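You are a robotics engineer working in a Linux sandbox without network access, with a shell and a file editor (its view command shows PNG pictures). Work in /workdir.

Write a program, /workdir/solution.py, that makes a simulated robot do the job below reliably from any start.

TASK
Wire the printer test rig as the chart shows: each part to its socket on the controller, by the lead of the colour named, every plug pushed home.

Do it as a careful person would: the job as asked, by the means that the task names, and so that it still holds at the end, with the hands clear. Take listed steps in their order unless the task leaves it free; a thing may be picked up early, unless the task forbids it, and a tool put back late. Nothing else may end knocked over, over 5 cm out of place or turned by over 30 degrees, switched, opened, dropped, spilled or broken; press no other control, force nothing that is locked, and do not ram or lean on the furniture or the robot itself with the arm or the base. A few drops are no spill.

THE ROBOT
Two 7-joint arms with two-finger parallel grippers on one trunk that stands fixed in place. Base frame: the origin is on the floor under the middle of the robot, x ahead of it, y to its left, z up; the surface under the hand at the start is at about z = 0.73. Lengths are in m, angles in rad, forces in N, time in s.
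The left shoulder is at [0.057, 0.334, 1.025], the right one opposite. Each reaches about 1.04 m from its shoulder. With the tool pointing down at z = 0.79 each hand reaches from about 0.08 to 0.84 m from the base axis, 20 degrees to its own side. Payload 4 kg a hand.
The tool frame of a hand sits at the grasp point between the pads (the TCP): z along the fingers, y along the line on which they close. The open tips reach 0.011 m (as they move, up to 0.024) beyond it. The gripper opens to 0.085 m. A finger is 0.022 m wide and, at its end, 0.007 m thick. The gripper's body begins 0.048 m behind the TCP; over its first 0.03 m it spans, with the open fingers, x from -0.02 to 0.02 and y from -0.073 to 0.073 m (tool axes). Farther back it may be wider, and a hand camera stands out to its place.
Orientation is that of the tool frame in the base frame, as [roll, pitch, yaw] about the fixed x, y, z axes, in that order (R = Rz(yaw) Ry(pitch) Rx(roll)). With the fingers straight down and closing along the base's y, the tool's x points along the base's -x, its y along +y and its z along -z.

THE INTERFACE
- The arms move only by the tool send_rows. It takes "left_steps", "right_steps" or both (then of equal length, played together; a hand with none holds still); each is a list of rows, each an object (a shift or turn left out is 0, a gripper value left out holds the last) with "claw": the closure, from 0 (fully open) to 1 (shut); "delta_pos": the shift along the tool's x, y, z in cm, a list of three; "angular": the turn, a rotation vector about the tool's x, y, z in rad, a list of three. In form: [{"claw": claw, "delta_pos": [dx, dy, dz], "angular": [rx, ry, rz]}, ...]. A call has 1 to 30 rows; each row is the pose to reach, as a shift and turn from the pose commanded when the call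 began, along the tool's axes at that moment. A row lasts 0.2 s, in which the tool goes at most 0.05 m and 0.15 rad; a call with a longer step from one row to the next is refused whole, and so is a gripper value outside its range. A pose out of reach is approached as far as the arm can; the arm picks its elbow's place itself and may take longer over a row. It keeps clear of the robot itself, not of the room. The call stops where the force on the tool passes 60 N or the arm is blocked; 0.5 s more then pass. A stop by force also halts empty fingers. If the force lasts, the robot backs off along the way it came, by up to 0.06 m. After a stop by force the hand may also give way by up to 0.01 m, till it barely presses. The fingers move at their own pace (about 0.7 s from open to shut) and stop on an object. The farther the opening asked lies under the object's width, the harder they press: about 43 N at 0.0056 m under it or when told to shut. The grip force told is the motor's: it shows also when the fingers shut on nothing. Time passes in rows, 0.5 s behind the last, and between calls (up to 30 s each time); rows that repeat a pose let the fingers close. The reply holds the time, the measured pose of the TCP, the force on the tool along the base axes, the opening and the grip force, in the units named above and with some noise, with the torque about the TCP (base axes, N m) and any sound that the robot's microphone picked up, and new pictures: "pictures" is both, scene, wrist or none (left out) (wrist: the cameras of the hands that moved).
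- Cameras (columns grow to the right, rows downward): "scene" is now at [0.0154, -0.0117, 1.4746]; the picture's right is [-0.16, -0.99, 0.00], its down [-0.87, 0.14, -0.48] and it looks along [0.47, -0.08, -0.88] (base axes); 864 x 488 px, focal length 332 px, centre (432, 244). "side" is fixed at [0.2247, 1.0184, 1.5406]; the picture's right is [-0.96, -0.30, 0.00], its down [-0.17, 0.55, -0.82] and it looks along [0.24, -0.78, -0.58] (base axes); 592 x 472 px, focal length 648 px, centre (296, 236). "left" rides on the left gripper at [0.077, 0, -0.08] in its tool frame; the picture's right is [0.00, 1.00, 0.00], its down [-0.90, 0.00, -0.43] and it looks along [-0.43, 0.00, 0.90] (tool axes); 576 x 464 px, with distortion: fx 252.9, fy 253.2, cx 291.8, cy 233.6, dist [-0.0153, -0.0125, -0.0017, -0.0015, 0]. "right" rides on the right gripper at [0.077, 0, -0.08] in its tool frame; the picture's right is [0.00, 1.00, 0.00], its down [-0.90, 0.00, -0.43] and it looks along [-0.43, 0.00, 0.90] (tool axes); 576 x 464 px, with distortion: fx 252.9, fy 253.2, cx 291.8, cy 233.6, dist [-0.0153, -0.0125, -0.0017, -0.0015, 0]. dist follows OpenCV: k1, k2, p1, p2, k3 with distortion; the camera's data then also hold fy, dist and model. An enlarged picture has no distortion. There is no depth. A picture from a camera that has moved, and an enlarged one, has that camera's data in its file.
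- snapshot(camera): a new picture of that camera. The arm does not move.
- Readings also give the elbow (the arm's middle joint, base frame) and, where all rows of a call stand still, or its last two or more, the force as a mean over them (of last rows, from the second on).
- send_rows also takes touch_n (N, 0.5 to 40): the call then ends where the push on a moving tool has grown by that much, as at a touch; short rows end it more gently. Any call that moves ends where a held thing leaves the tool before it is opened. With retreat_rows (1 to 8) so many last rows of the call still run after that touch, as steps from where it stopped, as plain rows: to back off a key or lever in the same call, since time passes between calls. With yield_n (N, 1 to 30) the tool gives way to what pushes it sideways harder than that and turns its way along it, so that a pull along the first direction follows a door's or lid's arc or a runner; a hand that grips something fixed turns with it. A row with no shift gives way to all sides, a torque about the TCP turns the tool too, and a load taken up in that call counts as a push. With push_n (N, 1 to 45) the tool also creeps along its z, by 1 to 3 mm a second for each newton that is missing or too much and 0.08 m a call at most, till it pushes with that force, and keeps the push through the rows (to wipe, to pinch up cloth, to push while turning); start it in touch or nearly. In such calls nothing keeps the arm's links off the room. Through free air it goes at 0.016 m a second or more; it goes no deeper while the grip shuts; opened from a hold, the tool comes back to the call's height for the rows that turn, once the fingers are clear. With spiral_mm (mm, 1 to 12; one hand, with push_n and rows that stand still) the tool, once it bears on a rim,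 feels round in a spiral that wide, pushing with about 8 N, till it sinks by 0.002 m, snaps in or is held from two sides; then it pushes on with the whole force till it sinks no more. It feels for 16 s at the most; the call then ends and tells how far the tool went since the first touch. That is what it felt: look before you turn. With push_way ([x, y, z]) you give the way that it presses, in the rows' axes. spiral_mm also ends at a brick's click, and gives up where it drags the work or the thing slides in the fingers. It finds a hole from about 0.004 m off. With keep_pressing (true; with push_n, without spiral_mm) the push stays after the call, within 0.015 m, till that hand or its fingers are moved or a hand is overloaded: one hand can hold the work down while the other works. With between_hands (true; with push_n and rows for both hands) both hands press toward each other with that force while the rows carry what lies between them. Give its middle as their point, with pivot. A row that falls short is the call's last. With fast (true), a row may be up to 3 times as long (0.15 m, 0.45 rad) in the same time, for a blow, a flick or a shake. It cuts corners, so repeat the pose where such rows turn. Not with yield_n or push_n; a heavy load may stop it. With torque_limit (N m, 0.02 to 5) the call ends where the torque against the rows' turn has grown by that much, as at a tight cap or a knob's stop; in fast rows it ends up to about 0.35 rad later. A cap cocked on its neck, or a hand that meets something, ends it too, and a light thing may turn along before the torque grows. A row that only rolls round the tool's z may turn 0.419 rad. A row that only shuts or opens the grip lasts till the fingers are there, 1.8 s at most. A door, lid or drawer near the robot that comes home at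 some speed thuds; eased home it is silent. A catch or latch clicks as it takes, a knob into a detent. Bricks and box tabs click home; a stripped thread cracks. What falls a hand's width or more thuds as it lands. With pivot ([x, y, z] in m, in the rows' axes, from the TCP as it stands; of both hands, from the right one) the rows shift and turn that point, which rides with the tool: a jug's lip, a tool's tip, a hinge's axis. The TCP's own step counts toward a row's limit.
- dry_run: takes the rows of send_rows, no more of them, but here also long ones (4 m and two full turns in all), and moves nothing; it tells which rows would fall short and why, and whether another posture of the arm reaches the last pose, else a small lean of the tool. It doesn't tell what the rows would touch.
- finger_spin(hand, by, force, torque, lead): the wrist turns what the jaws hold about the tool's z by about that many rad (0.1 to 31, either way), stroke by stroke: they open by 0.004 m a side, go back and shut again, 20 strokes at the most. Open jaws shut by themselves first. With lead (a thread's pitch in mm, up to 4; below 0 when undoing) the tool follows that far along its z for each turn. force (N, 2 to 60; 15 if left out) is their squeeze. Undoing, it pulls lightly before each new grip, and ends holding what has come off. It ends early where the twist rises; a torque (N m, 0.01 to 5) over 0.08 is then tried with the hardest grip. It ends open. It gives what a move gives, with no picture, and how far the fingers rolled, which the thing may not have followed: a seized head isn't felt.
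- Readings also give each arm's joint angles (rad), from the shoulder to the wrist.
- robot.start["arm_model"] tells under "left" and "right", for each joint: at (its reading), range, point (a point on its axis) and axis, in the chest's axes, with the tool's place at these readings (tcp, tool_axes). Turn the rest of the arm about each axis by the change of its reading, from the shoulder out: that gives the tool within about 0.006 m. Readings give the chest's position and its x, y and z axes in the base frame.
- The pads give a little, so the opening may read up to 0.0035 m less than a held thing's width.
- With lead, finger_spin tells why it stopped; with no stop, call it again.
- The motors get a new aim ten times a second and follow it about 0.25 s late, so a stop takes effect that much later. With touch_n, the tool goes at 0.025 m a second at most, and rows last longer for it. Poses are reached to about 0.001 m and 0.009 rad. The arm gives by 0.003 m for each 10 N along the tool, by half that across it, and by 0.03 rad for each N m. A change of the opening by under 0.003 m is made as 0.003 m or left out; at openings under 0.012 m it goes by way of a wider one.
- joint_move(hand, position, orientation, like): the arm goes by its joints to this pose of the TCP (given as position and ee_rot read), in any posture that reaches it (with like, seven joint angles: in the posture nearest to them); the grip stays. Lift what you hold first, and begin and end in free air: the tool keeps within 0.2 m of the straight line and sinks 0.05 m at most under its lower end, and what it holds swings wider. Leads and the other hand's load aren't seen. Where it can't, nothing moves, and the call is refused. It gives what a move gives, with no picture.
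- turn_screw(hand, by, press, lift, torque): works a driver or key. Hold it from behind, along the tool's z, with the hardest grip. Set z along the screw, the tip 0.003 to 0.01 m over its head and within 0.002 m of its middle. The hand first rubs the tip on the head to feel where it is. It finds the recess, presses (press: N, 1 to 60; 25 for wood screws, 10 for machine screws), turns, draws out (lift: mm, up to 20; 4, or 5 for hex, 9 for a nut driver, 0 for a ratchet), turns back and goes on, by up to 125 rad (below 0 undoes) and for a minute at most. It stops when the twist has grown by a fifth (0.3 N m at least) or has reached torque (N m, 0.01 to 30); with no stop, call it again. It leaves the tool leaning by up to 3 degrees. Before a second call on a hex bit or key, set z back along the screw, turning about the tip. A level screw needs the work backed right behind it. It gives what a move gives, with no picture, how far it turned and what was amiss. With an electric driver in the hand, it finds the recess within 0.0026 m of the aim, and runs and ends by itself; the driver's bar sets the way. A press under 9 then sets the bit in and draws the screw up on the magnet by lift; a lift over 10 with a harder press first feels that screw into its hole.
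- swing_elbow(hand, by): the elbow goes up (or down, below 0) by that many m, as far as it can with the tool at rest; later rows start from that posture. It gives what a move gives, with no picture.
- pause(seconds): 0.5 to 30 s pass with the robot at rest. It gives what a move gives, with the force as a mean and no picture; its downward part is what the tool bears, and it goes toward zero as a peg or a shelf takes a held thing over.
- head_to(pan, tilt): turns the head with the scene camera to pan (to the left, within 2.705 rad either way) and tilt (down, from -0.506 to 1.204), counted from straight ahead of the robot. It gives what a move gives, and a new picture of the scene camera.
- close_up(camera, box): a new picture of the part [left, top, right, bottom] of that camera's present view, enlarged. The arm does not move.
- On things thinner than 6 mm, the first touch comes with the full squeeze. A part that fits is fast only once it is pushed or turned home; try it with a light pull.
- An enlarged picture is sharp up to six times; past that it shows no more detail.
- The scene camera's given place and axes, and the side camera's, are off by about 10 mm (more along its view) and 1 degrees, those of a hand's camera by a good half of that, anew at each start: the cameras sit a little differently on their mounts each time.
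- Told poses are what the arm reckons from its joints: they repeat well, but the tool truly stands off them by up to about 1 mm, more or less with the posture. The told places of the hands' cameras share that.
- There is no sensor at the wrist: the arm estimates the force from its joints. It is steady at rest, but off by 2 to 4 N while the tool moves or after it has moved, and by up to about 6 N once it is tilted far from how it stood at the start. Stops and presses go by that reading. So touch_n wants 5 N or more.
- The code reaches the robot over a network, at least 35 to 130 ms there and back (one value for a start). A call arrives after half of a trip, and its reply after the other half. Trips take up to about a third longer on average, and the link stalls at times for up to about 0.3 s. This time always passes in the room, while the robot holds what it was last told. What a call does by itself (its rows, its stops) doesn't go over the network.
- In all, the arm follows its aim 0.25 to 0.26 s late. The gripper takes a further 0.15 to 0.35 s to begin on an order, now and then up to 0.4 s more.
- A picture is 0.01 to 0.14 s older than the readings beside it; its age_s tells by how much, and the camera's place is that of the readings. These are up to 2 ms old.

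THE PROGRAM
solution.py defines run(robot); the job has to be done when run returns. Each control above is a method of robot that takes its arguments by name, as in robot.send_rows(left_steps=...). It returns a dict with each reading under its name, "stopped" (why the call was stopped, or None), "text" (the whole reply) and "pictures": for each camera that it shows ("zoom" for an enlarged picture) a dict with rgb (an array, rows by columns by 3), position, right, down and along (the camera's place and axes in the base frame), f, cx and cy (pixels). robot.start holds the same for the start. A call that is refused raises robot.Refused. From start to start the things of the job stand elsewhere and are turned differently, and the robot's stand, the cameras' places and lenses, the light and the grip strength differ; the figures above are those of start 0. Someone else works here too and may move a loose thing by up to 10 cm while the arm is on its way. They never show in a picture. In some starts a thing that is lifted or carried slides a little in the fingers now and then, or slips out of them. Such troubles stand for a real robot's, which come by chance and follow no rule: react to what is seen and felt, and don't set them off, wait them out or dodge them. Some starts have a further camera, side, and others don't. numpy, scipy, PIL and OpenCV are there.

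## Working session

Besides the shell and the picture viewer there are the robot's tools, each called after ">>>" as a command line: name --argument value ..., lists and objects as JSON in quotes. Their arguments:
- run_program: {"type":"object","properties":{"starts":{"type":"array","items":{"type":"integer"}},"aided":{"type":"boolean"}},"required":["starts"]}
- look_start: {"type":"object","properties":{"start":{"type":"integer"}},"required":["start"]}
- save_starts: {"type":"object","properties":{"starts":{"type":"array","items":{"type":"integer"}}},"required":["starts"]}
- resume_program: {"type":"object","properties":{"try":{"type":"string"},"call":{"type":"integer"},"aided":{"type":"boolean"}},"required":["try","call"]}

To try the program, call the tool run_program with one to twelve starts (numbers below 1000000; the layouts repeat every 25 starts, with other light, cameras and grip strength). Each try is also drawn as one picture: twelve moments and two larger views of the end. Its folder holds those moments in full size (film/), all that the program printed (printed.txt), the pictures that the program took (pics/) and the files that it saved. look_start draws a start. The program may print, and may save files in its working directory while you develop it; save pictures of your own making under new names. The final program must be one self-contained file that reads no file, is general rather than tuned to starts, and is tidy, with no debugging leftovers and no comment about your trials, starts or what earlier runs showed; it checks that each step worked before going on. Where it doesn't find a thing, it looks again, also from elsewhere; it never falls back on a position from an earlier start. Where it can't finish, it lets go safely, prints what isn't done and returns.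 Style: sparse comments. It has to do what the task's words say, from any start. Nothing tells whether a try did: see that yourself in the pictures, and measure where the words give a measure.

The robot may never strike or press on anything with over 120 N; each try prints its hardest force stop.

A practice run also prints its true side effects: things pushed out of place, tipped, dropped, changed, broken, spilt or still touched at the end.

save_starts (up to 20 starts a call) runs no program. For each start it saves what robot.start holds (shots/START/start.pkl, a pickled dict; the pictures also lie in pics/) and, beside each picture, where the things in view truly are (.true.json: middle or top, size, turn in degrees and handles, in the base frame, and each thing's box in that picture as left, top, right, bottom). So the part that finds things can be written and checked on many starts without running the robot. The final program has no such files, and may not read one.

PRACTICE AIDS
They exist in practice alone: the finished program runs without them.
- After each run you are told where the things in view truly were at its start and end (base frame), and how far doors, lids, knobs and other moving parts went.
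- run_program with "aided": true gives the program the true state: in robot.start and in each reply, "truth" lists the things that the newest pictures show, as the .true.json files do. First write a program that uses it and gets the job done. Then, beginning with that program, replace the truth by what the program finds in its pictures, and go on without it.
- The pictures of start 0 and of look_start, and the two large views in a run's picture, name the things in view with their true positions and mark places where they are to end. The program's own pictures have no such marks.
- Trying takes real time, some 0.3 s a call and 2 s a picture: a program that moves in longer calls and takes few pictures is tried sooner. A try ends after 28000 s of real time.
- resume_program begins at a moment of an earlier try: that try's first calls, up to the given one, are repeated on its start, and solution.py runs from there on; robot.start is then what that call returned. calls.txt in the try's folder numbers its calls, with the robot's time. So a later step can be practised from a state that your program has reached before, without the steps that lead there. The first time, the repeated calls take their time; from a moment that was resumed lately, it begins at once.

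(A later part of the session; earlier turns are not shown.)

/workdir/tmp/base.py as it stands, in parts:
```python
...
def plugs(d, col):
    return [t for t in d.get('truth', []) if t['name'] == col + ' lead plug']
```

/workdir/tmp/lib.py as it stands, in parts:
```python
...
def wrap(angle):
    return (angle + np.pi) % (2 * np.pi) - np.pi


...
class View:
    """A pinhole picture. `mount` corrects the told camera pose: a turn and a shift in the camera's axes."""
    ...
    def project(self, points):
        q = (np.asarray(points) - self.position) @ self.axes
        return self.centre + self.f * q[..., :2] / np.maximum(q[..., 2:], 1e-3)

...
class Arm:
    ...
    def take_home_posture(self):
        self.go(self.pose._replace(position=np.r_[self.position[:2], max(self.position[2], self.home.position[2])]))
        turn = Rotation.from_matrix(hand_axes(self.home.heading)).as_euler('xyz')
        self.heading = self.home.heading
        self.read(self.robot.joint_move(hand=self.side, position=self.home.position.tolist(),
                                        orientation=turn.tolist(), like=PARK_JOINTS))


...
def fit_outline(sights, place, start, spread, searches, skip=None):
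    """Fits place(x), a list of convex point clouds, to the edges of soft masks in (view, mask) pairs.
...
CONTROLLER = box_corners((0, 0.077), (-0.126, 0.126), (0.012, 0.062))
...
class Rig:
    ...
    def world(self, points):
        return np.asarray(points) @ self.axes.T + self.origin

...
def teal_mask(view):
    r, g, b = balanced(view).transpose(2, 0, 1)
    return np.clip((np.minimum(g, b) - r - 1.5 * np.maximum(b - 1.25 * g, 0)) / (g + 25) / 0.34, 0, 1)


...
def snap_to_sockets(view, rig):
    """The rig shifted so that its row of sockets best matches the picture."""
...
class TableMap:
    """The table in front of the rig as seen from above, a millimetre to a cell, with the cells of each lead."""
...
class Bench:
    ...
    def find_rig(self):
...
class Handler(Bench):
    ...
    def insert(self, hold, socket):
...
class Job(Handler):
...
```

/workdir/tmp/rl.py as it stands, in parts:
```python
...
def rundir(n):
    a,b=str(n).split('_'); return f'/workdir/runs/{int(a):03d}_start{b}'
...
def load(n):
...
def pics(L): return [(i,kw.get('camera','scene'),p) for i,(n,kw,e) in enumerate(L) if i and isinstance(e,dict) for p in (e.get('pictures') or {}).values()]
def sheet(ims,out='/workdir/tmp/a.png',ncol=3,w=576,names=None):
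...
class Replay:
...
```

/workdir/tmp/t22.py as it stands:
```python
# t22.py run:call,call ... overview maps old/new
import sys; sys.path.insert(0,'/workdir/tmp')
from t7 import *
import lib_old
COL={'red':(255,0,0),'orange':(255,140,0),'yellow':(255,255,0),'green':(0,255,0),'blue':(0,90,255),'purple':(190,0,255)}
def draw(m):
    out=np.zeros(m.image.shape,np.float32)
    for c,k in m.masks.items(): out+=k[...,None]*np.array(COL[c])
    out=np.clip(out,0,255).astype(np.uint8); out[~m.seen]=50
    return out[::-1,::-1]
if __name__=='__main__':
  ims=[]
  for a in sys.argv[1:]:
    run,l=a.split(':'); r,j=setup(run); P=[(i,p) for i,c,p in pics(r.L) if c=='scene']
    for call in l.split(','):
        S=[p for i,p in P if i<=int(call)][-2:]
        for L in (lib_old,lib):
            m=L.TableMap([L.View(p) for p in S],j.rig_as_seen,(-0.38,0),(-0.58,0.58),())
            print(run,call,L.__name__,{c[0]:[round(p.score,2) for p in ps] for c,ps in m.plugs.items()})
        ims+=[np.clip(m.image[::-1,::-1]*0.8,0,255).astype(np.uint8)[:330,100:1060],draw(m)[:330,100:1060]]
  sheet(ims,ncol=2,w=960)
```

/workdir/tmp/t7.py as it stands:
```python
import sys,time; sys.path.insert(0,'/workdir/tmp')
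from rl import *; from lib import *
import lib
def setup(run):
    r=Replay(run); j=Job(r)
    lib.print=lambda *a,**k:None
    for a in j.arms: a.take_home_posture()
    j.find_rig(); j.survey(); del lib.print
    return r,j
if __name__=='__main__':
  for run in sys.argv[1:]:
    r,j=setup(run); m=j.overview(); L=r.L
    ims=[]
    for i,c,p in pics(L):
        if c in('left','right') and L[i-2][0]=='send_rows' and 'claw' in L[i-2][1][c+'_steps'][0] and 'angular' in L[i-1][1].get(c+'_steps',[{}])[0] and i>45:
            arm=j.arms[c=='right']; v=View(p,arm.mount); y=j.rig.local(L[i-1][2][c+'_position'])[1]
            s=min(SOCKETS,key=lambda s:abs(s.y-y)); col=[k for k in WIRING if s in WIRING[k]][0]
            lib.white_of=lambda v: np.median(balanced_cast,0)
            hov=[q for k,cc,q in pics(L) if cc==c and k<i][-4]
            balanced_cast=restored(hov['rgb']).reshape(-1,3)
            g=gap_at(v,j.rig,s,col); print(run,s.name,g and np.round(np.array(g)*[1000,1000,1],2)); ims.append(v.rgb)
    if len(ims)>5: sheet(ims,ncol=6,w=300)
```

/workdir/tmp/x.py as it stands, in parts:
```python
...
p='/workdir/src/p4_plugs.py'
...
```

>>> run_program --starts '[32,54,55,29,28,33,58,82,136,31]'

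```text
start 32: the program ran to its end; ended at 86 s after 73 calls; force stops 0; side effects: none; picture: runs/020_start32/film.png
truly, at the start (base frame, m): blue test lead middle [0.498, -0.139, 0.733]; blue lead plug middle [0.599, -0.112, 0.737], turned -96.0 degrees; blue lead plug middle [0.591, -0.188, 0.737], turned -96.0 degrees; red test lead middle [0.512, -0.006, 0.733]; red lead plug middle [0.614, 0.028, 0.737], turned -93.0 degrees; red lead plug middle [0.61, -0.048, 0.737], turned -93.0 degrees; green test lead middle [0.425, 0.284, 0.733]; green lead plug middle [0.532, 0.287, 0.737], turned -109.0 degrees; green lead plug middle [0.507, 0.215, 0.737], turned -109.0 degrees; yellow test lead middle [0.469, -0.425, 0.733]; yellow lead plug middle [0.574, -0.409, 0.737], turned -102.0 degrees; yellow lead plug middle [0.558, -0.483, 0.737], turned -102.0 degrees; purple test lead middle [0.505, -0.259, 0.733]; purple lead plug middle [0.607, -0.29, 0.737], turned -128.0 degrees; purple lead plug middle [0.561, -0.35, 0.737], turned -128.0 degrees; orange test lead middle [0.421, 0.066, 0.733]
truly, at the end (base frame, m): blue test lead middle [0.498, -0.139, 0.733]; blue lead plug middle [0.599, -0.112, 0.737], turned -96.0 degrees; blue lead plug middle [0.591, -0.188, 0.737], turned -96.0 degrees; red test lead middle [0.512, -0.006, 0.733]; red lead plug middle [0.614, 0.028, 0.737], turned -93.0 degrees; red lead plug middle [0.61, -0.048, 0.737], turned -93.0 degrees; green test lead middle [0.425, 0.284, 0.733]; green lead plug middle [0.532, 0.287, 0.737], turned -109.0 degrees; green lead plug middle [0.507, 0.215, 0.737], turned -109.0 degrees; yellow test lead middle [0.469, -0.425, 0.733]; yellow lead plug middle [0.574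, -0.409, 0.737], turned -102.0 degrees; yellow lead plug middle [0.558, -0.483, 0.737], turned -102.0 degrees; purple test lead middle [0.505, -0.259, 0.733]; purple lead plug middle [0.607, -0.29, 0.737], turned -128.0 degrees; purple lead plug middle [0.561, -0.35, 0.737], turned -128.0 degrees; orange test lead middle [0.421, 0.066, 0.733]
done

start 54: the program ran to its end; ended at 84 s after 72 calls; force stops 0; side effects: none; picture: runs/020_start54/film.png
truly, at the start (base frame, m): blue test lead middle [0.524, -0.006, 0.733]; blue lead plug middle [0.627, 0.013, 0.737], turned -100.0 degrees; blue lead plug middle [0.614, -0.062, 0.737], turned -100.0 degrees; red test lead middle [0.506, 0.14, 0.733]; red lead plug middle [0.614, 0.135, 0.737], turned -113.0 degrees; red lead plug middle [0.583, 0.066, 0.737], turned -112.0 degrees; green test lead middle [0.474, 0.348, 0.733]; green lead plug middle [0.572, 0.391, 0.737], turned -87.0 degrees; green lead plug middle [0.575, 0.315, 0.737], turned -87.0 degrees; yellow test lead middle [0.455, -0.304, 0.733]; yellow lead plug middle [0.558, -0.277, 0.737], turned -96.0 degrees; yellow lead plug middle [0.55, -0.352, 0.737], turned -96.0 degrees; purple test lead middle [0.517, -0.138, 0.733]; purple lead plug middle [0.62, -0.112, 0.737], turned -97.0 degrees; purple lead plug middle [0.611, -0.187, 0.737], turned -97.0 degrees; orange test lead middle [0.471, 0.186, 0.734]
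truly, at the end (base frame, m): blue test lead middle [0.524, -0.006, 0.733]; blue lead plug middle [0.627, 0.013, 0.737], turned -100.0 degrees; blue lead plug middle [0.614, -0.062, 0.737], turned -100.0 degrees; red test lead middle [0.506, 0.14, 0.733]; red lead plug middle [0.614, 0.135, 0.737], turned -113.0 degrees; red lead plug middle [0.583, 0.066, 0.737], turned -112.0 degrees; green test lead middle [0.474, 0.348, 0.733]; green lead plug middle [0.572, 0.391, 0.737], turned -87.0 degrees; green lead plug middle [0.575, 0.315, 0.737], turned -87.0 degrees; yellow test lead middle [0.455, -0.304, 0.733]; yellow lead plug middle [0.558, -0.277, 0.737], turned -96.0 degrees; yellow lead plug middle [0.55, -0.352, 0.737], turned -96.0 degrees; purple test lead middle [0.517, -0.138, 0.733]; purple lead plug middle [0.62, -0.112, 0.737], turned -97.0 degrees; purple lead plug middle [0.611, -0.187, 0.737], turned -97.0 degrees; orange test lead middle [0.471, 0.186, 0.734]
done

start 55: the program ran to its end; ended at 77 s after 74 calls; force stops 0; side effects: none; picture: runs/020_start55/film.png
truly, at the start (base frame, m): blue test lead middle [0.52, -0.145, 0.733]; blue lead plug middle [0.609, -0.09, 0.737], turned -79.0 degrees; blue lead plug middle [0.623, -0.165, 0.737], turned -79.0 degrees; red test lead middle [0.523, -0.001, 0.734]; red lead plug middle [0.633, 0.012, 0.737], turned -101.0 degrees; red lead plug middle [0.61, -0.049, 0.737], turned -94.0 degrees; green test lead middle [0.514, 0.333, 0.733]; green lead plug middle [0.621, 0.336, 0.737], turned -109.0 degrees; green lead plug middle [0.596, 0.264, 0.737], turned -109.0 degrees; yellow test lead middle [0.518, -0.46, 0.733]; yellow lead plug middle [0.585, -0.376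, 0.737], turned -60.0 degrees; yellow lead plug middle [0.623, -0.442, 0.737], turned -60.0 degrees; purple test lead middle [0.45, -0.182, 0.734]; purple lead plug middle [0.548, -0.139, 0.737], turned -87.0 degrees; purple lead plug middle [0.551, -0.215, 0.737], turned -88.0 degrees; orange test lead middle [0.499, 0.083, 0.733]
truly, at the end (base frame, m): blue test lead middle [0.52, -0.145, 0.733]; blue lead plug middle [0.609, -0.09, 0.737], turned -79.0 degrees; blue lead plug middle [0.623, -0.165, 0.737], turned -79.0 degrees; red test lead middle [0.523, -0.001, 0.734]; red lead plug middle [0.633, 0.012, 0.737], turned -101.0 degrees; red lead plug middle [0.61, -0.049, 0.737], turned -94.0 degrees; green test lead middle [0.514, 0.333, 0.733]; green lead plug middle [0.621, 0.336, 0.737], turned -109.0 degrees; green lead plug middle [0.596, 0.264, 0.737], turned -109.0 degrees; yellow test lead middle [0.518, -0.46, 0.733]; yellow lead plug middle [0.585, -0.376, 0.737], turned -60.0 degrees; yellow lead plug middle [0.623, -0.442, 0.737], turned -60.0 degrees; purple test lead middle [0.45, -0.182, 0.734]; purple lead plug middle [0.548, -0.139, 0.737], turned -87.0 degrees; purple lead plug middle [0.551, -0.215, 0.737], turned -88.0 degrees; orange test lead middle [0.499, 0.083, 0.733]
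done

start 29: the program ran to its end; ended at 80 s after 72 calls; force stops 0; side effects: none; picture: runs/020_start29/film.png
truly, at the start (base frame, m): blue test lead middle [0.524, -0.006, 0.733]; blue lead plug middle [0.627, 0.013, 0.737], turned -100.0 degrees; blue lead plug middle [0.614, -0.062, 0.737], turned -100.0 degrees; red test lead middle [0.506, 0.14, 0.733]; red lead plug middle [0.614, 0.135, 0.737], turned -113.0 degrees; red lead plug middle [0.583, 0.066, 0.737], turned -112.0 degrees; green test lead middle [0.474, 0.348, 0.733]; green lead plug middle [0.572, 0.391, 0.737], turned -87.0 degrees; green lead plug middle [0.575, 0.315, 0.737], turned -87.0 degrees; yellow test lead middle [0.455, -0.304, 0.733]; yellow lead plug middle [0.558, -0.277, 0.737], turned -96.0 degrees; yellow lead plug middle [0.55, -0.352, 0.737], turned -96.0 degrees; purple test lead middle [0.517, -0.138, 0.733]; purple lead plug middle [0.62, -0.112, 0.737], turned -97.0 degrees; purple lead plug middle [0.611, -0.187, 0.737], turned -97.0 degrees; orange test lead middle [0.471, 0.186, 0.734]
truly, at the end (base frame, m): blue test lead middle [0.524, -0.006, 0.733]; blue lead plug middle [0.627, 0.013, 0.737], turned -100.0 degrees; blue lead plug middle [0.614, -0.062, 0.737], turned -100.0 degrees; red test lead middle [0.506, 0.14, 0.733]; red lead plug middle [0.614, 0.135, 0.737], turned -113.0 degrees; red lead plug middle [0.583, 0.066, 0.737], turned -112.0 degrees; green test lead middle [0.474, 0.348, 0.733]; green lead plug middle [0.572, 0.391, 0.737], turned -87.0 degrees; green lead plug middle [0.575, 0.315, 0.737], turned -87.0 degrees; yellow test lead middle [0.455, -0.304, 0.733]; yellow lead plug middle [0.558, -0.277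, 0.737], turned -96.0 degrees; yellow lead plug middle [0.55, -0.352, 0.737], turned -96.0 degrees; purple test lead middle [0.517, -0.138, 0.733]; purple lead plug middle [0.62, -0.112, 0.737], turned -97.0 degrees; purple lead plug middle [0.611, -0.187, 0.737], turned -97.0 degrees; orange test lead middle [0.471, 0.186, 0.734]
done

start 28: the program ran to its end; ended at 85 s after 72 calls; force stops 0; side effects: none; picture: runs/020_start28/film.png
truly, at the start (base frame, m): blue test lead middle [0.772, 0.075, 0.735]; blue lead plug middle [0.674, 0.096, 0.737], turned 55.0 degrees; blue lead plug middle [0.71, 0.163, 0.737], turned 56.0 degrees; red test lead middle [0.761, -0.012, 0.734]; red lead plug middle [0.645, -0.024, 0.737], turned 80.0 degrees; red lead plug middle [0.681, 0.04, 0.738], turned 85.0 degrees; green test lead middle [0.709, -0.34, 0.733]; green lead plug middle [0.603, -0.33, 0.737], turned 64.0 degrees; green lead plug middle [0.637, -0.261, 0.737], turned 64.0 degrees; yellow test lead middle [0.757, 0.428, 0.733]; yellow lead plug middle [0.651, 0.425, 0.737], turned 71.0 degrees; yellow lead plug middle [0.676, 0.497, 0.737], turned 71.0 degrees; purple test lead middle [0.836, 0.242, 0.733]; purple lead plug middle [0.733, 0.214, 0.737], turned 84.0 degrees; purple lead plug middle [0.74, 0.289, 0.737], turned 84.0 degrees; orange test lead middle [0.787, -0.164, 0.733]
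truly, at the end (base frame, m): blue test lead middle [0.772, 0.075, 0.735]; blue lead plug middle [0.674, 0.096, 0.737], turned 55.0 degrees; blue lead plug middle [0.71, 0.163, 0.737], turned 56.0 degrees; red test lead middle [0.761, -0.012, 0.734]; red lead plug middle [0.645, -0.024, 0.737], turned 80.0 degrees; red lead plug middle [0.681, 0.04, 0.738], turned 85.0 degrees; green test lead middle [0.709, -0.34, 0.733]; green lead plug middle [0.603, -0.33, 0.737], turned 64.0 degrees; green lead plug middle [0.637, -0.261, 0.737], turned 64.0 degrees; yellow test lead middle [0.757, 0.428, 0.733]; yellow lead plug middle [0.651, 0.425, 0.737], turned 71.0 degrees; yellow lead plug middle [0.676, 0.497, 0.737], turned 71.0 degrees; purple test lead middle [0.836, 0.242, 0.733]; purple lead plug middle [0.733, 0.214, 0.737], turned 84.0 degrees; purple lead plug middle [0.74, 0.289, 0.737], turned 84.0 degrees; orange test lead middle [0.787, -0.164, 0.733]
done

start 33: the program ran to its end; ended at 81 s after 72 calls; force stops 0; side effects: none; picture: runs/020_start33/film.png
truly, at the start (base frame, m): blue test lead middle [0.525, -0.141, 0.733]; blue lead plug middle [0.627, -0.114, 0.737], turned -96.0 degrees; blue lead plug middle [0.619, -0.19, 0.737], turned -96.0 degrees; red test lead middle [0.495, -0.017, 0.733]; red lead plug middle [0.599, 0.008, 0.737], turned -97.0 degrees; red lead plug middle [0.589, -0.067, 0.737], turned -97.0 degrees; green test lead middle [0.436, 0.297, 0.733]; green lead plug middle [0.542, 0.31, 0.737], turned -103.0 degrees; green lead plug middle [0.524, 0.237, 0.737], turned -103.0 degrees; yellow test lead middle [0.413, -0.366, 0.733]; yellow lead plug middle [0.52, -0.363, 0.737], turned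 -109.0 degrees; yellow lead plug middle [0.495, -0.435, 0.737], turned -109.0 degrees; purple test lead middle [0.44, -0.189, 0.734]; purple lead plug middle [0.538, -0.147, 0.737], turned -88.0 degrees; purple lead plug middle [0.541, -0.223, 0.737], turned -88.0 degrees; orange test lead middle [0.51, 0.082, 0.733]
truly, at the end (base frame, m): blue test lead middle [0.525, -0.141, 0.733]; blue lead plug middle [0.627, -0.114, 0.737], turned -96.0 degrees; blue lead plug middle [0.619, -0.19, 0.737], turned -96.0 degrees; red test lead middle [0.495, -0.017, 0.733]; red lead plug middle [0.599, 0.008, 0.737], turned -97.0 degrees; red lead plug middle [0.589, -0.067, 0.737], turned -97.0 degrees; green test lead middle [0.436, 0.297, 0.733]; green lead plug middle [0.542, 0.31, 0.737], turned -103.0 degrees; green lead plug middle [0.524, 0.237, 0.737], turned -103.0 degrees; yellow test lead middle [0.413, -0.366, 0.733]; yellow lead plug middle [0.52, -0.363, 0.737], turned -109.0 degrees; yellow lead plug middle [0.495, -0.435, 0.737], turned -109.0 degrees; purple test lead middle [0.44, -0.189, 0.734]; purple lead plug middle [0.538, -0.147, 0.737], turned -88.0 degrees; purple lead plug middle [0.541, -0.223, 0.737], turned -88.0 degrees; orange test lead middle [0.51, 0.082, 0.733]
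done

start 58: the program ran to its end; ended at 85 s after 72 calls; force stops 0; side effects: none; picture: runs/020_start58/film.png
truly, at the start (base frame, m): blue test lead middle [0.525, -0.141, 0.733]; blue lead plug middle [0.627, -0.115, 0.737], turned -96.0 degrees; blue lead plug middle [0.618, -0.19, 0.737], turned -96.0 degrees; red test lead middle [0.495, -0.017, 0.733]; red lead plug middle [0.599, 0.008, 0.737], turned -98.0 degrees; red lead plug middle [0.589, -0.068, 0.737], turned -97.0 degrees; green test lead middle [0.436, 0.297, 0.733]; green lead plug middle [0.542, 0.31, 0.737], turned -103.0 degrees; green lead plug middle [0.524, 0.236, 0.737], turned -103.0 degrees; yellow test lead middle [0.413, -0.366, 0.733]; yellow lead plug middle [0.52, -0.363, 0.737], turned -109.0 degrees; yellow lead plug middle [0.494, -0.435, 0.737], turned -109.0 degrees; purple test lead middle [0.44, -0.189, 0.734]; purple lead plug middle [0.538, -0.147, 0.737], turned -88.0 degrees; purple lead plug middle [0.541, -0.223, 0.737], turned -88.0 degrees; orange test lead middle [0.51, 0.081, 0.733]
truly, at the end (base frame, m): blue test lead middle [0.525, -0.141, 0.733]; blue lead plug middle [0.627, -0.115, 0.737], turned -96.0 degrees; blue lead plug middle [0.618, -0.19, 0.737], turned -96.0 degrees; red test lead middle [0.495, -0.017, 0.733]; red lead plug middle [0.599, 0.008, 0.737], turned -98.0 degrees; red lead plug middle [0.589, -0.068, 0.737], turned -97.0 degrees; green test lead middle [0.436, 0.297, 0.733]; green lead plug middle [0.542, 0.31, 0.737], turned -103.0 degrees; green lead plug middle [0.524, 0.236, 0.737], turned -103.0 degrees; yellow test lead middle [0.413, -0.366, 0.733]; yellow lead plug middle [0.52, -0.363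, 0.737], turned -109.0 degrees; yellow lead plug middle [0.494, -0.435, 0.737], turned -109.0 degrees; purple test lead middle [0.44, -0.189, 0.734]; purple lead plug middle [0.538, -0.147, 0.737], turned -88.0 degrees; purple lead plug middle [0.541, -0.223, 0.737], turned -88.0 degrees; orange test lead middle [0.51, 0.081, 0.733]
done

start 82: the program ran to its end; ended at 45 s after 39 calls; force stops 0; side effects: none; picture: runs/020_start82/film.png
truly, at the start (base frame, m): blue test lead middle [0.498, -0.139, 0.733]; blue lead plug middle [0.599, -0.112, 0.737], turned -96.0 degrees; blue lead plug middle [0.591, -0.188, 0.737], turned -96.0 degrees; red test lead middle [0.512, -0.006, 0.733]; red lead plug middle [0.614, 0.028, 0.737], turned -93.0 degrees; red lead plug middle [0.61, -0.048, 0.737], turned -93.0 degrees; green test lead middle [0.425, 0.284, 0.733]; green lead plug middle [0.532, 0.287, 0.737], turned -109.0 degrees; green lead plug middle [0.507, 0.215, 0.737], turned -109.0 degrees; yellow test lead middle [0.469, -0.425, 0.733]; yellow lead plug middle [0.574, -0.409, 0.737], turned -102.0 degrees; yellow lead plug middle [0.558, -0.483, 0.737], turned -102.0 degrees; purple test lead middle [0.505, -0.259, 0.733]; purple lead plug middle [0.607, -0.29, 0.737], turned -128.0 degrees; purple lead plug middle [0.561, -0.35, 0.737], turned -128.0 degrees; orange test lead middle [0.421, 0.066, 0.733]
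truly, at the end (base frame, m): blue test lead middle [0.498, -0.139, 0.733]; blue lead plug middle [0.599, -0.112, 0.737], turned -96.0 degrees; blue lead plug middle [0.591, -0.188, 0.737], turned -96.0 degrees; red test lead middle [0.512, -0.006, 0.733]; red lead plug middle [0.614, 0.028, 0.737], turned -93.0 degrees; red lead plug middle [0.61, -0.048, 0.737], turned -93.0 degrees; green test lead middle [0.425, 0.284, 0.733]; green lead plug middle [0.532, 0.287, 0.737], turned -109.0 degrees; green lead plug middle [0.507, 0.215, 0.737], turned -109.0 degrees; yellow test lead middle [0.469, -0.425, 0.733]; yellow lead plug middle [0.574, -0.409, 0.737], turned -102.0 degrees; yellow lead plug middle [0.558, -0.483, 0.737], turned -102.0 degrees; purple test lead middle [0.505, -0.259, 0.733]; purple lead plug middle [0.607, -0.29, 0.737], turned -128.0 degrees; purple lead plug middle [0.561, -0.35, 0.737], turned -128.0 degrees; orange test lead middle [0.421, 0.066, 0.733]
<run_path>.Trouble: the sockets were not found

start 136: the program ran to its end; ended at 84 s after 73 calls; force stops 0; side effects: none; picture: runs/020_start136/film.png
truly, at the start (base frame, m): blue test lead middle [0.502, -0.123, 0.733]; blue lead plug middle [0.606, -0.113, 0.737], turned -106.0 degrees; blue lead plug middle [0.586, -0.186, 0.737], turned -106.0 degrees; red test lead middle [0.511, -0.001, 0.733]; red lead plug middle [0.611, 0.038, 0.737], turned -89.0 degrees; red lead plug middle [0.611, -0.038, 0.737], turned -89.0 degrees; green test lead middle [0.484, 0.273, 0.733]; green lead plug middle [0.587, 0.3, 0.737], turned -96.0 degrees; green lead plug middle [0.58, 0.225, 0.737], turned -96.0 degrees; yellow test lead middle [0.482, -0.427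, 0.733]; yellow lead plug middle [0.57, -0.368, 0.737], turned -77.0 degrees; yellow lead plug middle [0.587, -0.442, 0.737], turned -77.0 degrees; purple test lead middle [0.474, -0.275, 0.733]; purple lead plug middle [0.57, -0.228, 0.737], turned -85.0 degrees; purple lead plug middle [0.577, -0.304, 0.737], turned -85.0 degrees; orange test lead middle [0.476, 0.157, 0.733]
truly, at the end (base frame, m): blue test lead middle [0.502, -0.123, 0.733]; blue lead plug middle [0.606, -0.113, 0.737], turned -106.0 degrees; blue lead plug middle [0.586, -0.186, 0.737], turned -106.0 degrees; red test lead middle [0.511, -0.001, 0.733]; red lead plug middle [0.611, 0.038, 0.737], turned -89.0 degrees; red lead plug middle [0.611, -0.038, 0.737], turned -89.0 degrees; green test lead middle [0.484, 0.273, 0.733]; green lead plug middle [0.587, 0.3, 0.737], turned -96.0 degrees; green lead plug middle [0.58, 0.225, 0.737], turned -96.0 degrees; yellow test lead middle [0.482, -0.427, 0.733]; yellow lead plug middle [0.57, -0.368, 0.737], turned -77.0 degrees; yellow lead plug middle [0.587, -0.442, 0.737], turned -77.0 degrees; purple test lead middle [0.474, -0.275, 0.733]; purple lead plug middle [0.57, -0.228, 0.737], turned -85.0 degrees; purple lead plug middle [0.577, -0.304, 0.737], turned -85.0 degrees; orange test lead middle [0.476, 0.157, 0.733]
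done

start 31: the program ran to its end; ended at 79 s after 72 calls; force stops 0; side effects: none; picture: runs/020_start31/film.png
truly, at the start (base frame, m): blue test lead middle [0.485, -0.153, 0.734]; blue lead plug middle [0.572, -0.082, 0.737], turned -68.0 degrees; blue lead plug middle [0.584, -0.165, 0.738], turned -71.0 degrees; red test lead middle [0.478, 0.018, 0.733]; red lead plug middle [0.581, 0.049, 0.737], turned -94.0 degrees; red lead plug middle [0.575, -0.027, 0.737], turned -94.0 degrees; green test lead middle [0.405, 0.328, 0.733]; green lead plug middle [0.512, 0.319, 0.737], turned -115.0 degrees; green lead plug middle [0.479, 0.25, 0.737], turned -115.0 degrees; yellow test lead middle [0.437, -0.31, 0.733]; yellow lead plug middle [0.542, -0.324, 0.737], turned -118.0 degrees; yellow lead plug middle [0.507, -0.391, 0.737], turned -118.0 degrees; purple test lead middle [0.497, -0.228, 0.734]; purple lead plug middle [0.598, -0.197, 0.737], turned -95.0 degrees; purple lead plug middle [0.595, -0.273, 0.737], turned -94.0 degrees; orange test lead middle [0.452, 0.197, 0.733]
truly, at the end (base frame, m): blue test lead middle [0.485, -0.153, 0.734]; blue lead plug middle [0.572, -0.082, 0.737], turned -68.0 degrees; blue lead plug middle [0.584, -0.165, 0.738], turned -71.0 degrees; red test lead middle [0.478, 0.018, 0.733]; red lead plug middle [0.581, 0.049, 0.737], turned -94.0 degrees; red lead plug middle [0.575, -0.027, 0.737], turned -94.0 degrees; green test lead middle [0.405, 0.328, 0.733]; green lead plug middle [0.512, 0.319, 0.737], turned -115.0 degrees; green lead plug middle [0.479, 0.25, 0.737], turned -115.0 degrees; yellow test lead middle [0.437, -0.31, 0.733]; yellow lead plug middle [0.542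, -0.324, 0.737], turned -118.0 degrees; yellow lead plug middle [0.507, -0.391, 0.737], turned -118.0 degrees; purple test lead middle [0.497, -0.228, 0.734]; purple lead plug middle [0.598, -0.197, 0.737], turned -95.0 degrees; purple lead plug middle [0.595, -0.273, 0.737], turned -94.0 degrees; orange test lead middle [0.452, 0.197, 0.733]
done
```

```bash
cd /workdir && for s in 32 54 55 29 28 33 58 136 31 82; do echo "== $s $(grep -E "^[0-9]+ [0-9]+ \[" runs/020_start$s/out.txt | tail -1) $(grep -E "^\{" runs/020_start$s/out.txt | tr -d "' ")"; grep -E "pick|TROUBLE" runs/020_start$s/out.txt | awk '{printf "%s %s/%s/%s; ", $2,$(NF-4),$(NF-2),$NF} END {print ""}' | sed 's# 0.00/0.00/# #g'; done; python - <<'E'
import sys; sys.path.insert(0,'/workdir/tmp')
from rl import *
P=pics(load('20_82')); print([(i,c) for i,c,p in P])
sheet([p['rgb'] for i,c,p in P[:6]],ncol=3,w=600,names=[i for i,c,p in P])
E
```

```text
== 32 10 47 [0.29 0.5  0.72] [ 0.6892 -0.0798  0.73  ] 0.0028 {r:[0.87,0.87],o:[0.69,0.63],y:[0.89,0.88],g:[0.88,0.88],b:[0.95,0.95],p:[0.95,0.95]}
yellow 0.92; yellow 0.92; orange 0.87; orange 0.90; green 0.95; 
== 54 10 48 [0.21 0.46 1.34] [0.6894 0.0192 0.73  ] -0.0028 {r:[0.96,0.93],o:[0.96,0.95],y:[0.92,0.91],g:[0.89,0.85],b:[0.89,0.88],p:[0.92,0.91]}
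yellow 0.93; yellow 0.93; orange 0.89; orange 0.90; green 0.93; 
== 55 10 42 [0.4  0.91 1.27] [ 0.6901 -0.08    0.73  ] 0.0041 {r:[0.93,0.9],o:[0.97,0.95],y:[0.76,0.76],g:[0.84,0.83],b:[0.89,0.88],p:[0.9,0.85]}
the not/it/seen; yellow 0.00; orange 0.94; orange 0.92; green 0.95; 
== 29 10 49 [0.16 0.35 2.38] [0.6899 0.0204 0.73  ] 0.0024 {r:[0.93,0.9],o:[0.98,0.94],y:[0.95,0.94],g:[0.85,0.82],b:[0.9,0.89],p:[0.96,0.95]}
yellow 0.91; yellow 0.92; orange 0.93; orange 0.93; green 0.95; 
== 28 10 43 [0.29 0.76 1.53] [0.5606 0.0798 0.73  ] -3.1451 {r:[0.9,0.88],o:[0.95,0.95],y:[0.91,0.9],g:[0.79,0.79],b:[0.92,0.9],p:[0.87,0.84]}
yellow 0.91; yellow 0.92; orange 0.93; orange 0.93; green 0.95; 
== 33 10 43 [0.32 0.72 1.16] [ 0.6894 -0.0811  0.73  ] -0.0061 {r:[0.97,0.96],o:[0.98,0.98],y:[0.92,0.9],g:[0.84,0.84],b:[0.95,0.94],p:[0.91,0.87]}
yellow 0.91; yellow 0.91; orange 0.93; orange 0.91; green 0.94; 
== 58 10 44 [0.29 0.79 5.89] [ 0.6899 -0.0805  0.73  ] -0.0026 {r:[0.92,0.92],o:[0.9,0.87],y:[0.84,0.83],g:[0.88,0.88],b:[0.89,0.88],p:[0.86,0.85]}
yellow 0.91; yellow 0.91; orange 0.91; orange 0.92; the not/it/seen; green 0.00; 
== 136 10 47 [0.36 0.6  1.49] [ 0.6898 -0.0802  0.73  ] -0.0 {r:[0.97,0.96],o:[0.94,0.93],y:[0.94,0.93],g:[0.84,0.84],b:[0.97,0.96],p:[0.89,0.88]}
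yellow 0.91; yellow 0.92; orange 0.93; orange 0.93; green 0.94; 
== 31 10 46 [0.32 0.62 1.69] [ 0.6889 -0.0311  0.73  ] -0.0037 {r:[0.91,0.9],o:[0.94,0.93],y:[0.95,0.95],g:[0.83,0.81],b:[0.96,0.92],p:[0.89,0.88]}
yellow 0.91; yellow 0.91; orange 0.94; orange 0.94; green 0.94; 
== 82 10 7 [0.13 1.21 2.09] [ 0.6546 -0.0557  0.73  ] -0.0206 

[(5, 'scene'), (6, 'scene'), (7, 'scene'), (10, 'left'), (13, 'left'), (16, 'left'), (19, 'left'), (22, 'left'), (26, 'right'), (29, 'right'), (32, 'right'), (35, 'right'), (38, 'right')]
```

View /workdir/tmp/a.png

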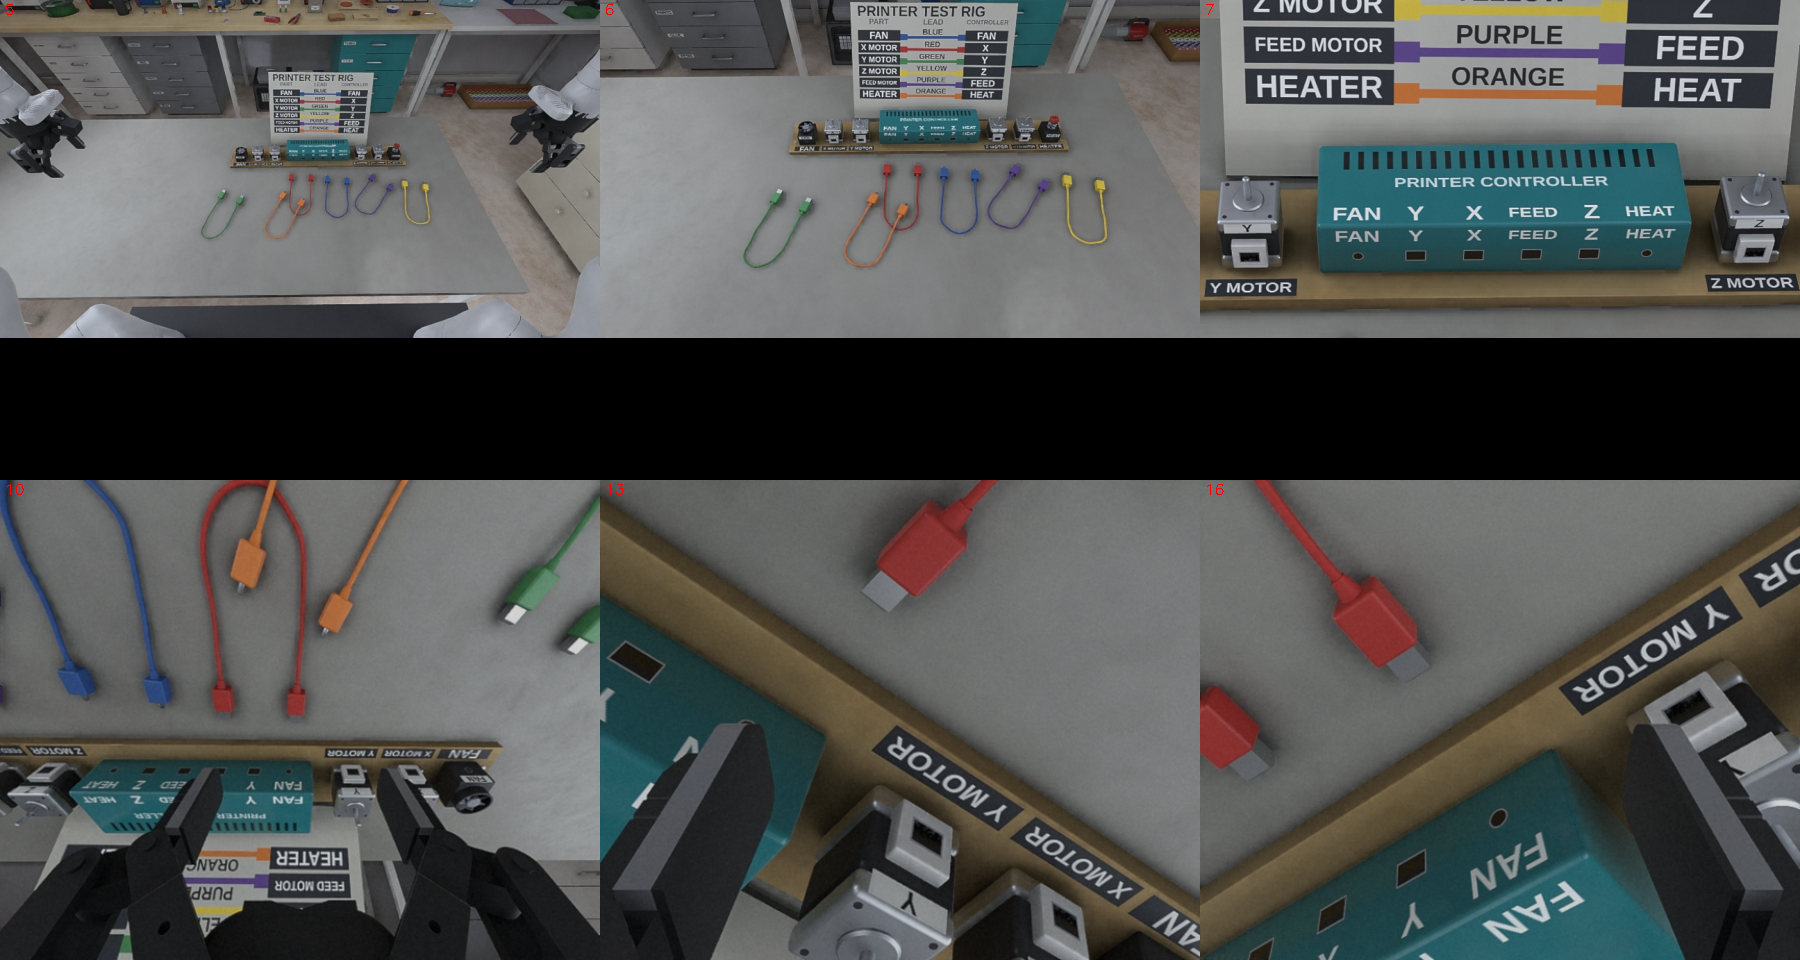

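```bash
cd /workdir && cat > tmp/t23.py <<'E'
import sys; sys.path.insert(0,'/workdir/tmp')
from t7 import *
import glob,re
for run in sys.argv[1:]:
    r=Replay(run); j=Job(r)
    for a in j.arms: a.take_home_posture()
    try: j.find_rig()
    except Done as e: print(run,'done',e); continue
    v=View(next(p for i,c,p in pics(r.L) if c!='scene'))
    s=snap_to_sockets(v,j.rig)
    t=[l for l in open(rundir(run)+'/out.txt') if re.match(r'\d+ \d+ \[',l)][-1]
    x=np.array(re.findall(r'\[(.*?)\]',t)[1].split(),float); h=float(t.split()[-1])
    f=lambda g:f'{(g.origin[0]-x[0])*1000:4.0f} {(g.origin[1]-x[1])*1000:4.0f} {wrap(g.heading-h):6.3f}'
    print(run,'scene',f(j.rig),'as seen',f(j.rig_as_seen),f'{j.rig_as_seen.origin[2]:.3f}','snap',f(s))
E
python tmp/t23.py 20_{32,54,55,29,28,33,58,136,31,82} 19_{1,3,4,10} 18_{2,6} 17_{8,9} 14_5; grep -B1 -A2 TROUBLE runs/020_start{55,58}/out.txt | cut -c1-170
```

```text
20_32 scene    1    3  0.023 as seen  -15    5  0.023 0.745 snap    3   -2  0.023
20_54 scene   -5    5  0.004 as seen    1    5  0.011 0.724 snap    2    2  0.004
20_55 scene   -4   12 -0.004 as seen   -9   12 -0.005 0.735 snap   -3   -4 -0.004
20_29 scene   26   -2  0.022 as seen   18   -2  0.020 0.736 snap    7    1  0.022
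20_28 scene  -16    7 -0.008 as seen  -15    7 -0.012 0.728 snap   -8   -8 -0.008
20_33 scene   23   11  0.006 as seen   11   12  0.009 0.741 snap    0    4  0.006
20_58 scene   34  -23 -0.039 as seen   35  -25 -0.038 0.728 snap    7  -14 -0.039
20_136 scene  -11    1 -0.010 as seen  -26    4 -0.009 0.743 snap   -0   -2 -0.010
20_31 scene   -0   18  0.006 as seen   -7   18  0.008 0.736 snap   -0    7  0.006
20_82 scene   -2  -12  0.032 as seen    3  -12  0.033 0.725 snap   -2    6  0.032
19_1 scene  -10   -3 -0.010 as seen   -4   -2 -0.012 0.723 snap    2   -2 -0.010
19_3 scene   26  -11 -0.018 as seen   15  -13 -0.018 0.743 snap    3    2 -0.018
19_4 scene   -0   14 -0.012 as seen   -0   14 -0.012 0.730 snap    5    0 -0.012
19_10 scene   14    6  0.013 as seen   12    5  0.010 0.733 snap   -1    0  0.013
18_2 scene   10   12  0.002 as seen    2   11  0.002 0.741 snap    1   -1  0.002
18_6 scene    9    8 -0.003 as seen    3    9 -0.001 0.735 snap    1   -4 -0.003
17_8 scene    8   -5 -0.021 as seen   14   -6 -0.021 0.724 snap    5   -9 -0.021
17_9 scene   -7    7  0.013 as seen  -14    6  0.012 0.738 snap   -9  -10  0.013
14_5 scene  -12    7  0.004 as seen  -12    7  0.004 0.730 snap    8   -6  0.004
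runs/020_start55/out.txt-yellow: from [-0.105 -0.295] to x call 51
runs/020_start55/out.txt:TROUBLE the yellow plug is not where it was seen
runs/020_start55/out.txt-  pick yellow [-0.105 -0.295  0.007] h 0.52 p 0.00 r 0.00 score 0.00
runs/020_start55/out.txt-orange: from [-0.087  0.165] to x call 58
--
runs/020_start58/out.txt-green: from [-0.191  0.339] to x call 68
runs/020_start58/out.txt:TROUBLE the green plug is not where it was seen
runs/020_start58/out.txt-  pick green [-0.191  0.339  0.007] h -0.26 p 0.00 r 0.00 score 0.00
runs/020_start58/out.txt-done
```

```bash
cd /workdir && cat > tmp/t24.py <<'E'
import sys; sys.path.insert(0,'/workdir/tmp')
from t22 import *
ims=[]
for run,call,pos,col in (('20_55',51,[-0.105,-0.295,0.007],'yellow'),('20_58',68,[-0.191,0.339,0.007],'green')):
    r,j=setup(run); i,c,p=next(q for q in pics(r.L) if q[0]>call and q[1]!='scene'); v=View(p,j.arms[c=='right'].mount); x,y,_=pos
    near=TableMap([v],j.rig,(x-0.11,min(x+0.11,0)),(y-0.11,y+0.11),())
    print(near.plugs[col],near.usual,near.table[110,110]); u=v.project(j.rig.world(pos)).astype(int); im=v.rgb.copy(); print(im[u[1],u[0]]); cv2.circle(im,tuple(u.tolist()),4,(255,0,0),1)
    ims+=[im,draw(near)[::-1,::-1]]
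sheet(ims,ncol=4,w=450)
E
python tmp/t24.py
```

```text
[] [167.50726 149.7304  122.47308] [162.64459 152.6757  120.84467]
[199 200 151]
[Plug(colour='green', position=array([-0.168,  0.316,  0.007]), heading=np.float64(-0.2617993877991527), pitch=0.0, roll=0.0, score=0.9020320791214465), Plug(colour='green', position=array([-0.15 ,  0.39 ,  0.007]), heading=np.float64(-0.2617993877991527), pitch=0.0, roll=0.0, score=0.8610793678977273)] [175.0565  166.61487 151.29799] [166.02898 158.43573 143.7832 ]
[173 166 151]
```

View /workdir/tmp/a.png

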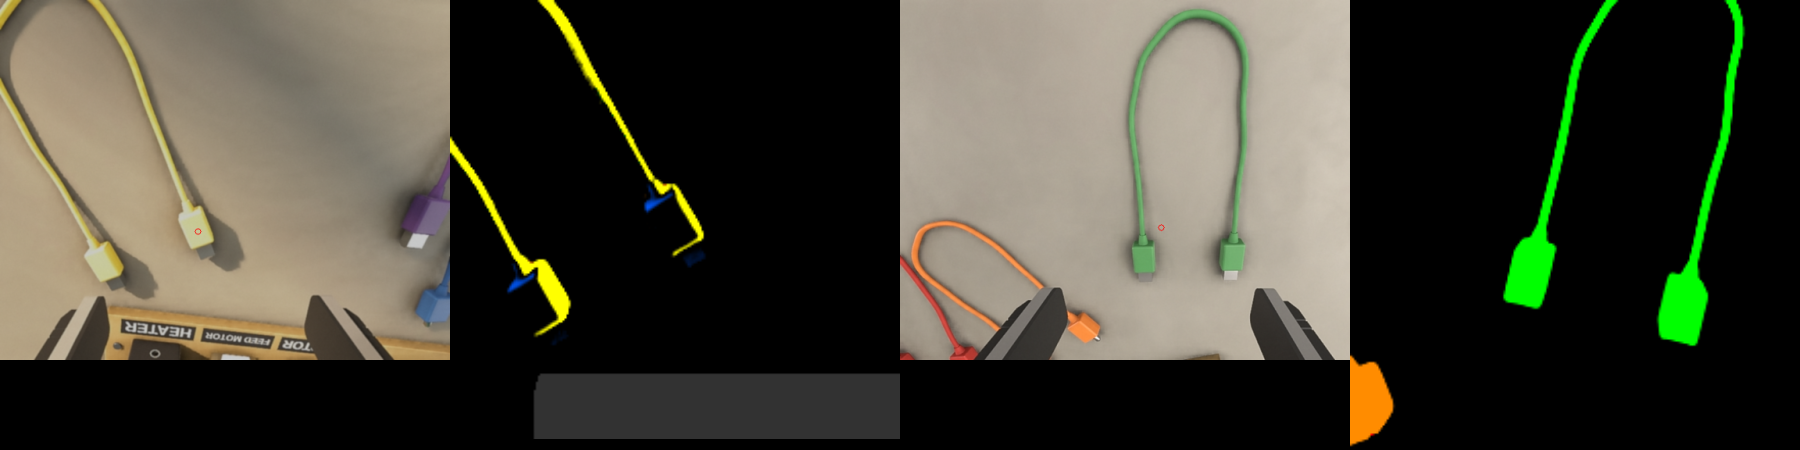

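```bash
cd /workdir && cat > tmp/t25.py <<'E'
import sys; sys.path.insert(0,'/workdir/tmp')
from t7 import *
import glob,re,json
rng=np.random.default_rng(0)
for run in sys.argv[1:]:
    L=load(run); v=View(next(p for i,c,p in pics(L) if c!='scene'))
    t=[l for l in open(rundir(run)+'/out.txt') if re.match(r'\d+ \d+ \[',l)][-1]
    x=np.array(re.findall(r'\[(.*?)\]',t)[1].split(),float); h=float(t.split()[-1])
    if run=='20_82': x,h=np.array([0.6895,-0.08]),0.0
    out=[]
    for d in ((0,0,0),(.05,.03,.04),(-.05,.03,-.04),(.05,-.03,-.04),(-.05,-.04,.04)):
        g=Rig(x[0]+d[0],x[1]+d[1],h+d[2])
        place=lambda x:[Rig(*x).world(CONTROLLER)]
        q,share=fit_outline([(v,teal_mask(v))],place,[*g.origin[:2],g.heading],[0.2,0.2,0.3],[0.08,0.06,0.06,0.04,0.03,0.02,0.015,0.01,0.006,0.004])
        out.append(f'{(q[0]-x[0])*1000:3.0f} {(q[1]-x[1])*1000:3.0f} {wrap(q[2]-h):5.2f} {share:.2f}')
    print(run,' | '.join(out))
E
python tmp/t25.py 20_{32,54,55,29,28,33,58,136,31,82} 19_{1,3,4,10} 18_{2,6} 17_{8,9} 14_5; ls runs/020_start58; ls shots/58 shots/58/pics; head -c 600 shots/58/pics/*scene*.true.json
```

```text
20_32   4  -1 -0.01 0.57 |   4  -1 -0.01 0.59 |   4  -1 -0.01 0.57 |   4  -1 -0.01 0.57 |   4  -1 -0.01 0.57
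20_54   5   1  0.02 0.49 |   5   1  0.02 0.49 |   5   1  0.02 0.49 |   5   1  0.02 0.49 |   5   1  0.02 0.49
20_55   0  -3 -0.01 0.57 |   0  -3 -0.01 0.57 |   0  -3 -0.01 0.57 |   0  -3 -0.01 0.57 |   0  -3 -0.01 0.57
20_29   3   3 -0.01 0.72 |   3   3 -0.01 0.72 |   3   3 -0.01 0.72 |   3   3 -0.01 0.72 |   3   3 -0.01 0.72
20_28 -10  -6  0.02 0.55 | -10  -6  0.02 0.53 | -10  -6  0.01 0.63 | -10  -6  0.02 0.53 | -10  -6  0.02 0.56
20_33   3   4  0.00 0.46 |   3   4  0.00 0.46 |   3   4  0.00 0.46 |   3   4  0.00 0.46 |   3   4  0.00 0.45
20_58   6   0 -0.01 0.47 |   6   0  0.01 0.42 |   6   0 -0.01 0.48 |   6   0 -0.01 0.47 |   6  -8 -0.01 0.35
20_136   3  -2  0.00 0.43 |   3  -2  0.00 0.43 |   3  -2  0.00 0.43 |   3  -2  0.00 0.43 |   3  -2  0.00 0.43
20_31   2   8  0.00 0.48 |   2   8  0.00 0.48 |   2   8  0.00 0.48 |   2   8  0.00 0.48 |   2 -71 -0.00 0.22
20_82  11  -2 -0.01 0.60 |  11  -2 -0.01 0.61 |  11  -2 -0.01 0.60 |  11  -2 -0.01 0.60 |  11  -2 -0.01 0.60
19_1  -1   1  0.00 0.56 |  -1   1  0.00 0.55 |  -1   1  0.00 0.56 |  -1   1  0.00 0.55 |  -1   1  0.00 0.56
19_3  -0  -3 -0.03 0.35 |  -0  -3 -0.03 0.36 |  -0  -3 -0.03 0.36 |  -0  -3 -0.03 0.35 |  -0  -3 -0.03 0.36
19_4  10   1  0.01 0.55 |  10   1  0.01 0.55 |  10   1  0.01 0.55 |  10   1  0.01 0.55 |  10   1  0.01 0.55
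19_10  -5   0 -0.02 0.42 |  -5   0 -0.02 0.42 |  -5   0 -0.02 0.43 |  -5   0 -0.02 0.43 |  -5   0 -0.02 0.42
18_2  -2  -0 -0.02 0.42 |  -2  -0 -0.02 0.42 |  -2  -0 -0.02 0.42 |  -2  -0 -0.02 0.42 |  -3  -0 -0.02 0.43
18_6   3  -2 -0.00 0.56 |   3  -2 -0.00 0.56 |   3  -2 -0.00 0.55 |   3  -2 -0.00 0.55 |   3  -2 -0.00 0.56
17_8   8   4 -0.01 0.45 |   9   4 -0.00 0.45 |   9   4 -0.01 0.45 |   8 -17 -0.01 0.46 |   8 -17 -0.00 0.47
17_9 -14  -6  0.01 0.53 | -14  -6  0.01 0.54 | -14  -6  0.01 0.56 | -14  -6  0.01 0.53 | -14  -6  0.01 0.54
14_5  12   7  0.00 0.43 |  12   7 -0.00 0.42 |  12   7 -0.00 0.42 |  12   7  0.00 0.45 |  12 -21  0.01 0.45
calls.txt
film
film.png
log.pkl
out.txt
pics
printed.txt
solution.py
shots/58:
pics
start.pkl

shots/58/pics:
000_left.json
000_left.png
000_left.true.json
000_right.json
000_right.png
000_right.true.json
000_scene.json
000_scene.png
000_scene.true.json
000_side.json
000_side.png
000_side.true.json
{"time_s": 0.0, "things": [{"name": "blue test lead", "centre": [0.525, -0.141, 0.733], "corners": [[0.598, -0.188, 0.737], [0.606, -0.112, 0.737], [0.486, -0.103, 0.732], [0.474, -0.162, 0.732]], "top_z": 0.737, "box": [473, 229, 513, 285]}, {"name": "blue lead plug", "centre": [0.627, -0.115, 0.737], "size": [0.018, 0.014, 0.044], "yaw": -96.0, "tilt": 90, "foot_top_z": [0.73, 0.744], "box": [474, 214, 482, 230]}, {"name": "blue lead plug", "centre": [0.618, -0.19, 0.737], "size": [0.018, 0.014, 0.044], "yaw": -96.0, "tilt": 90, "foot_top_z": [0.73, 0.744], "box": [506, 217, 515, 233]}, {"na
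```

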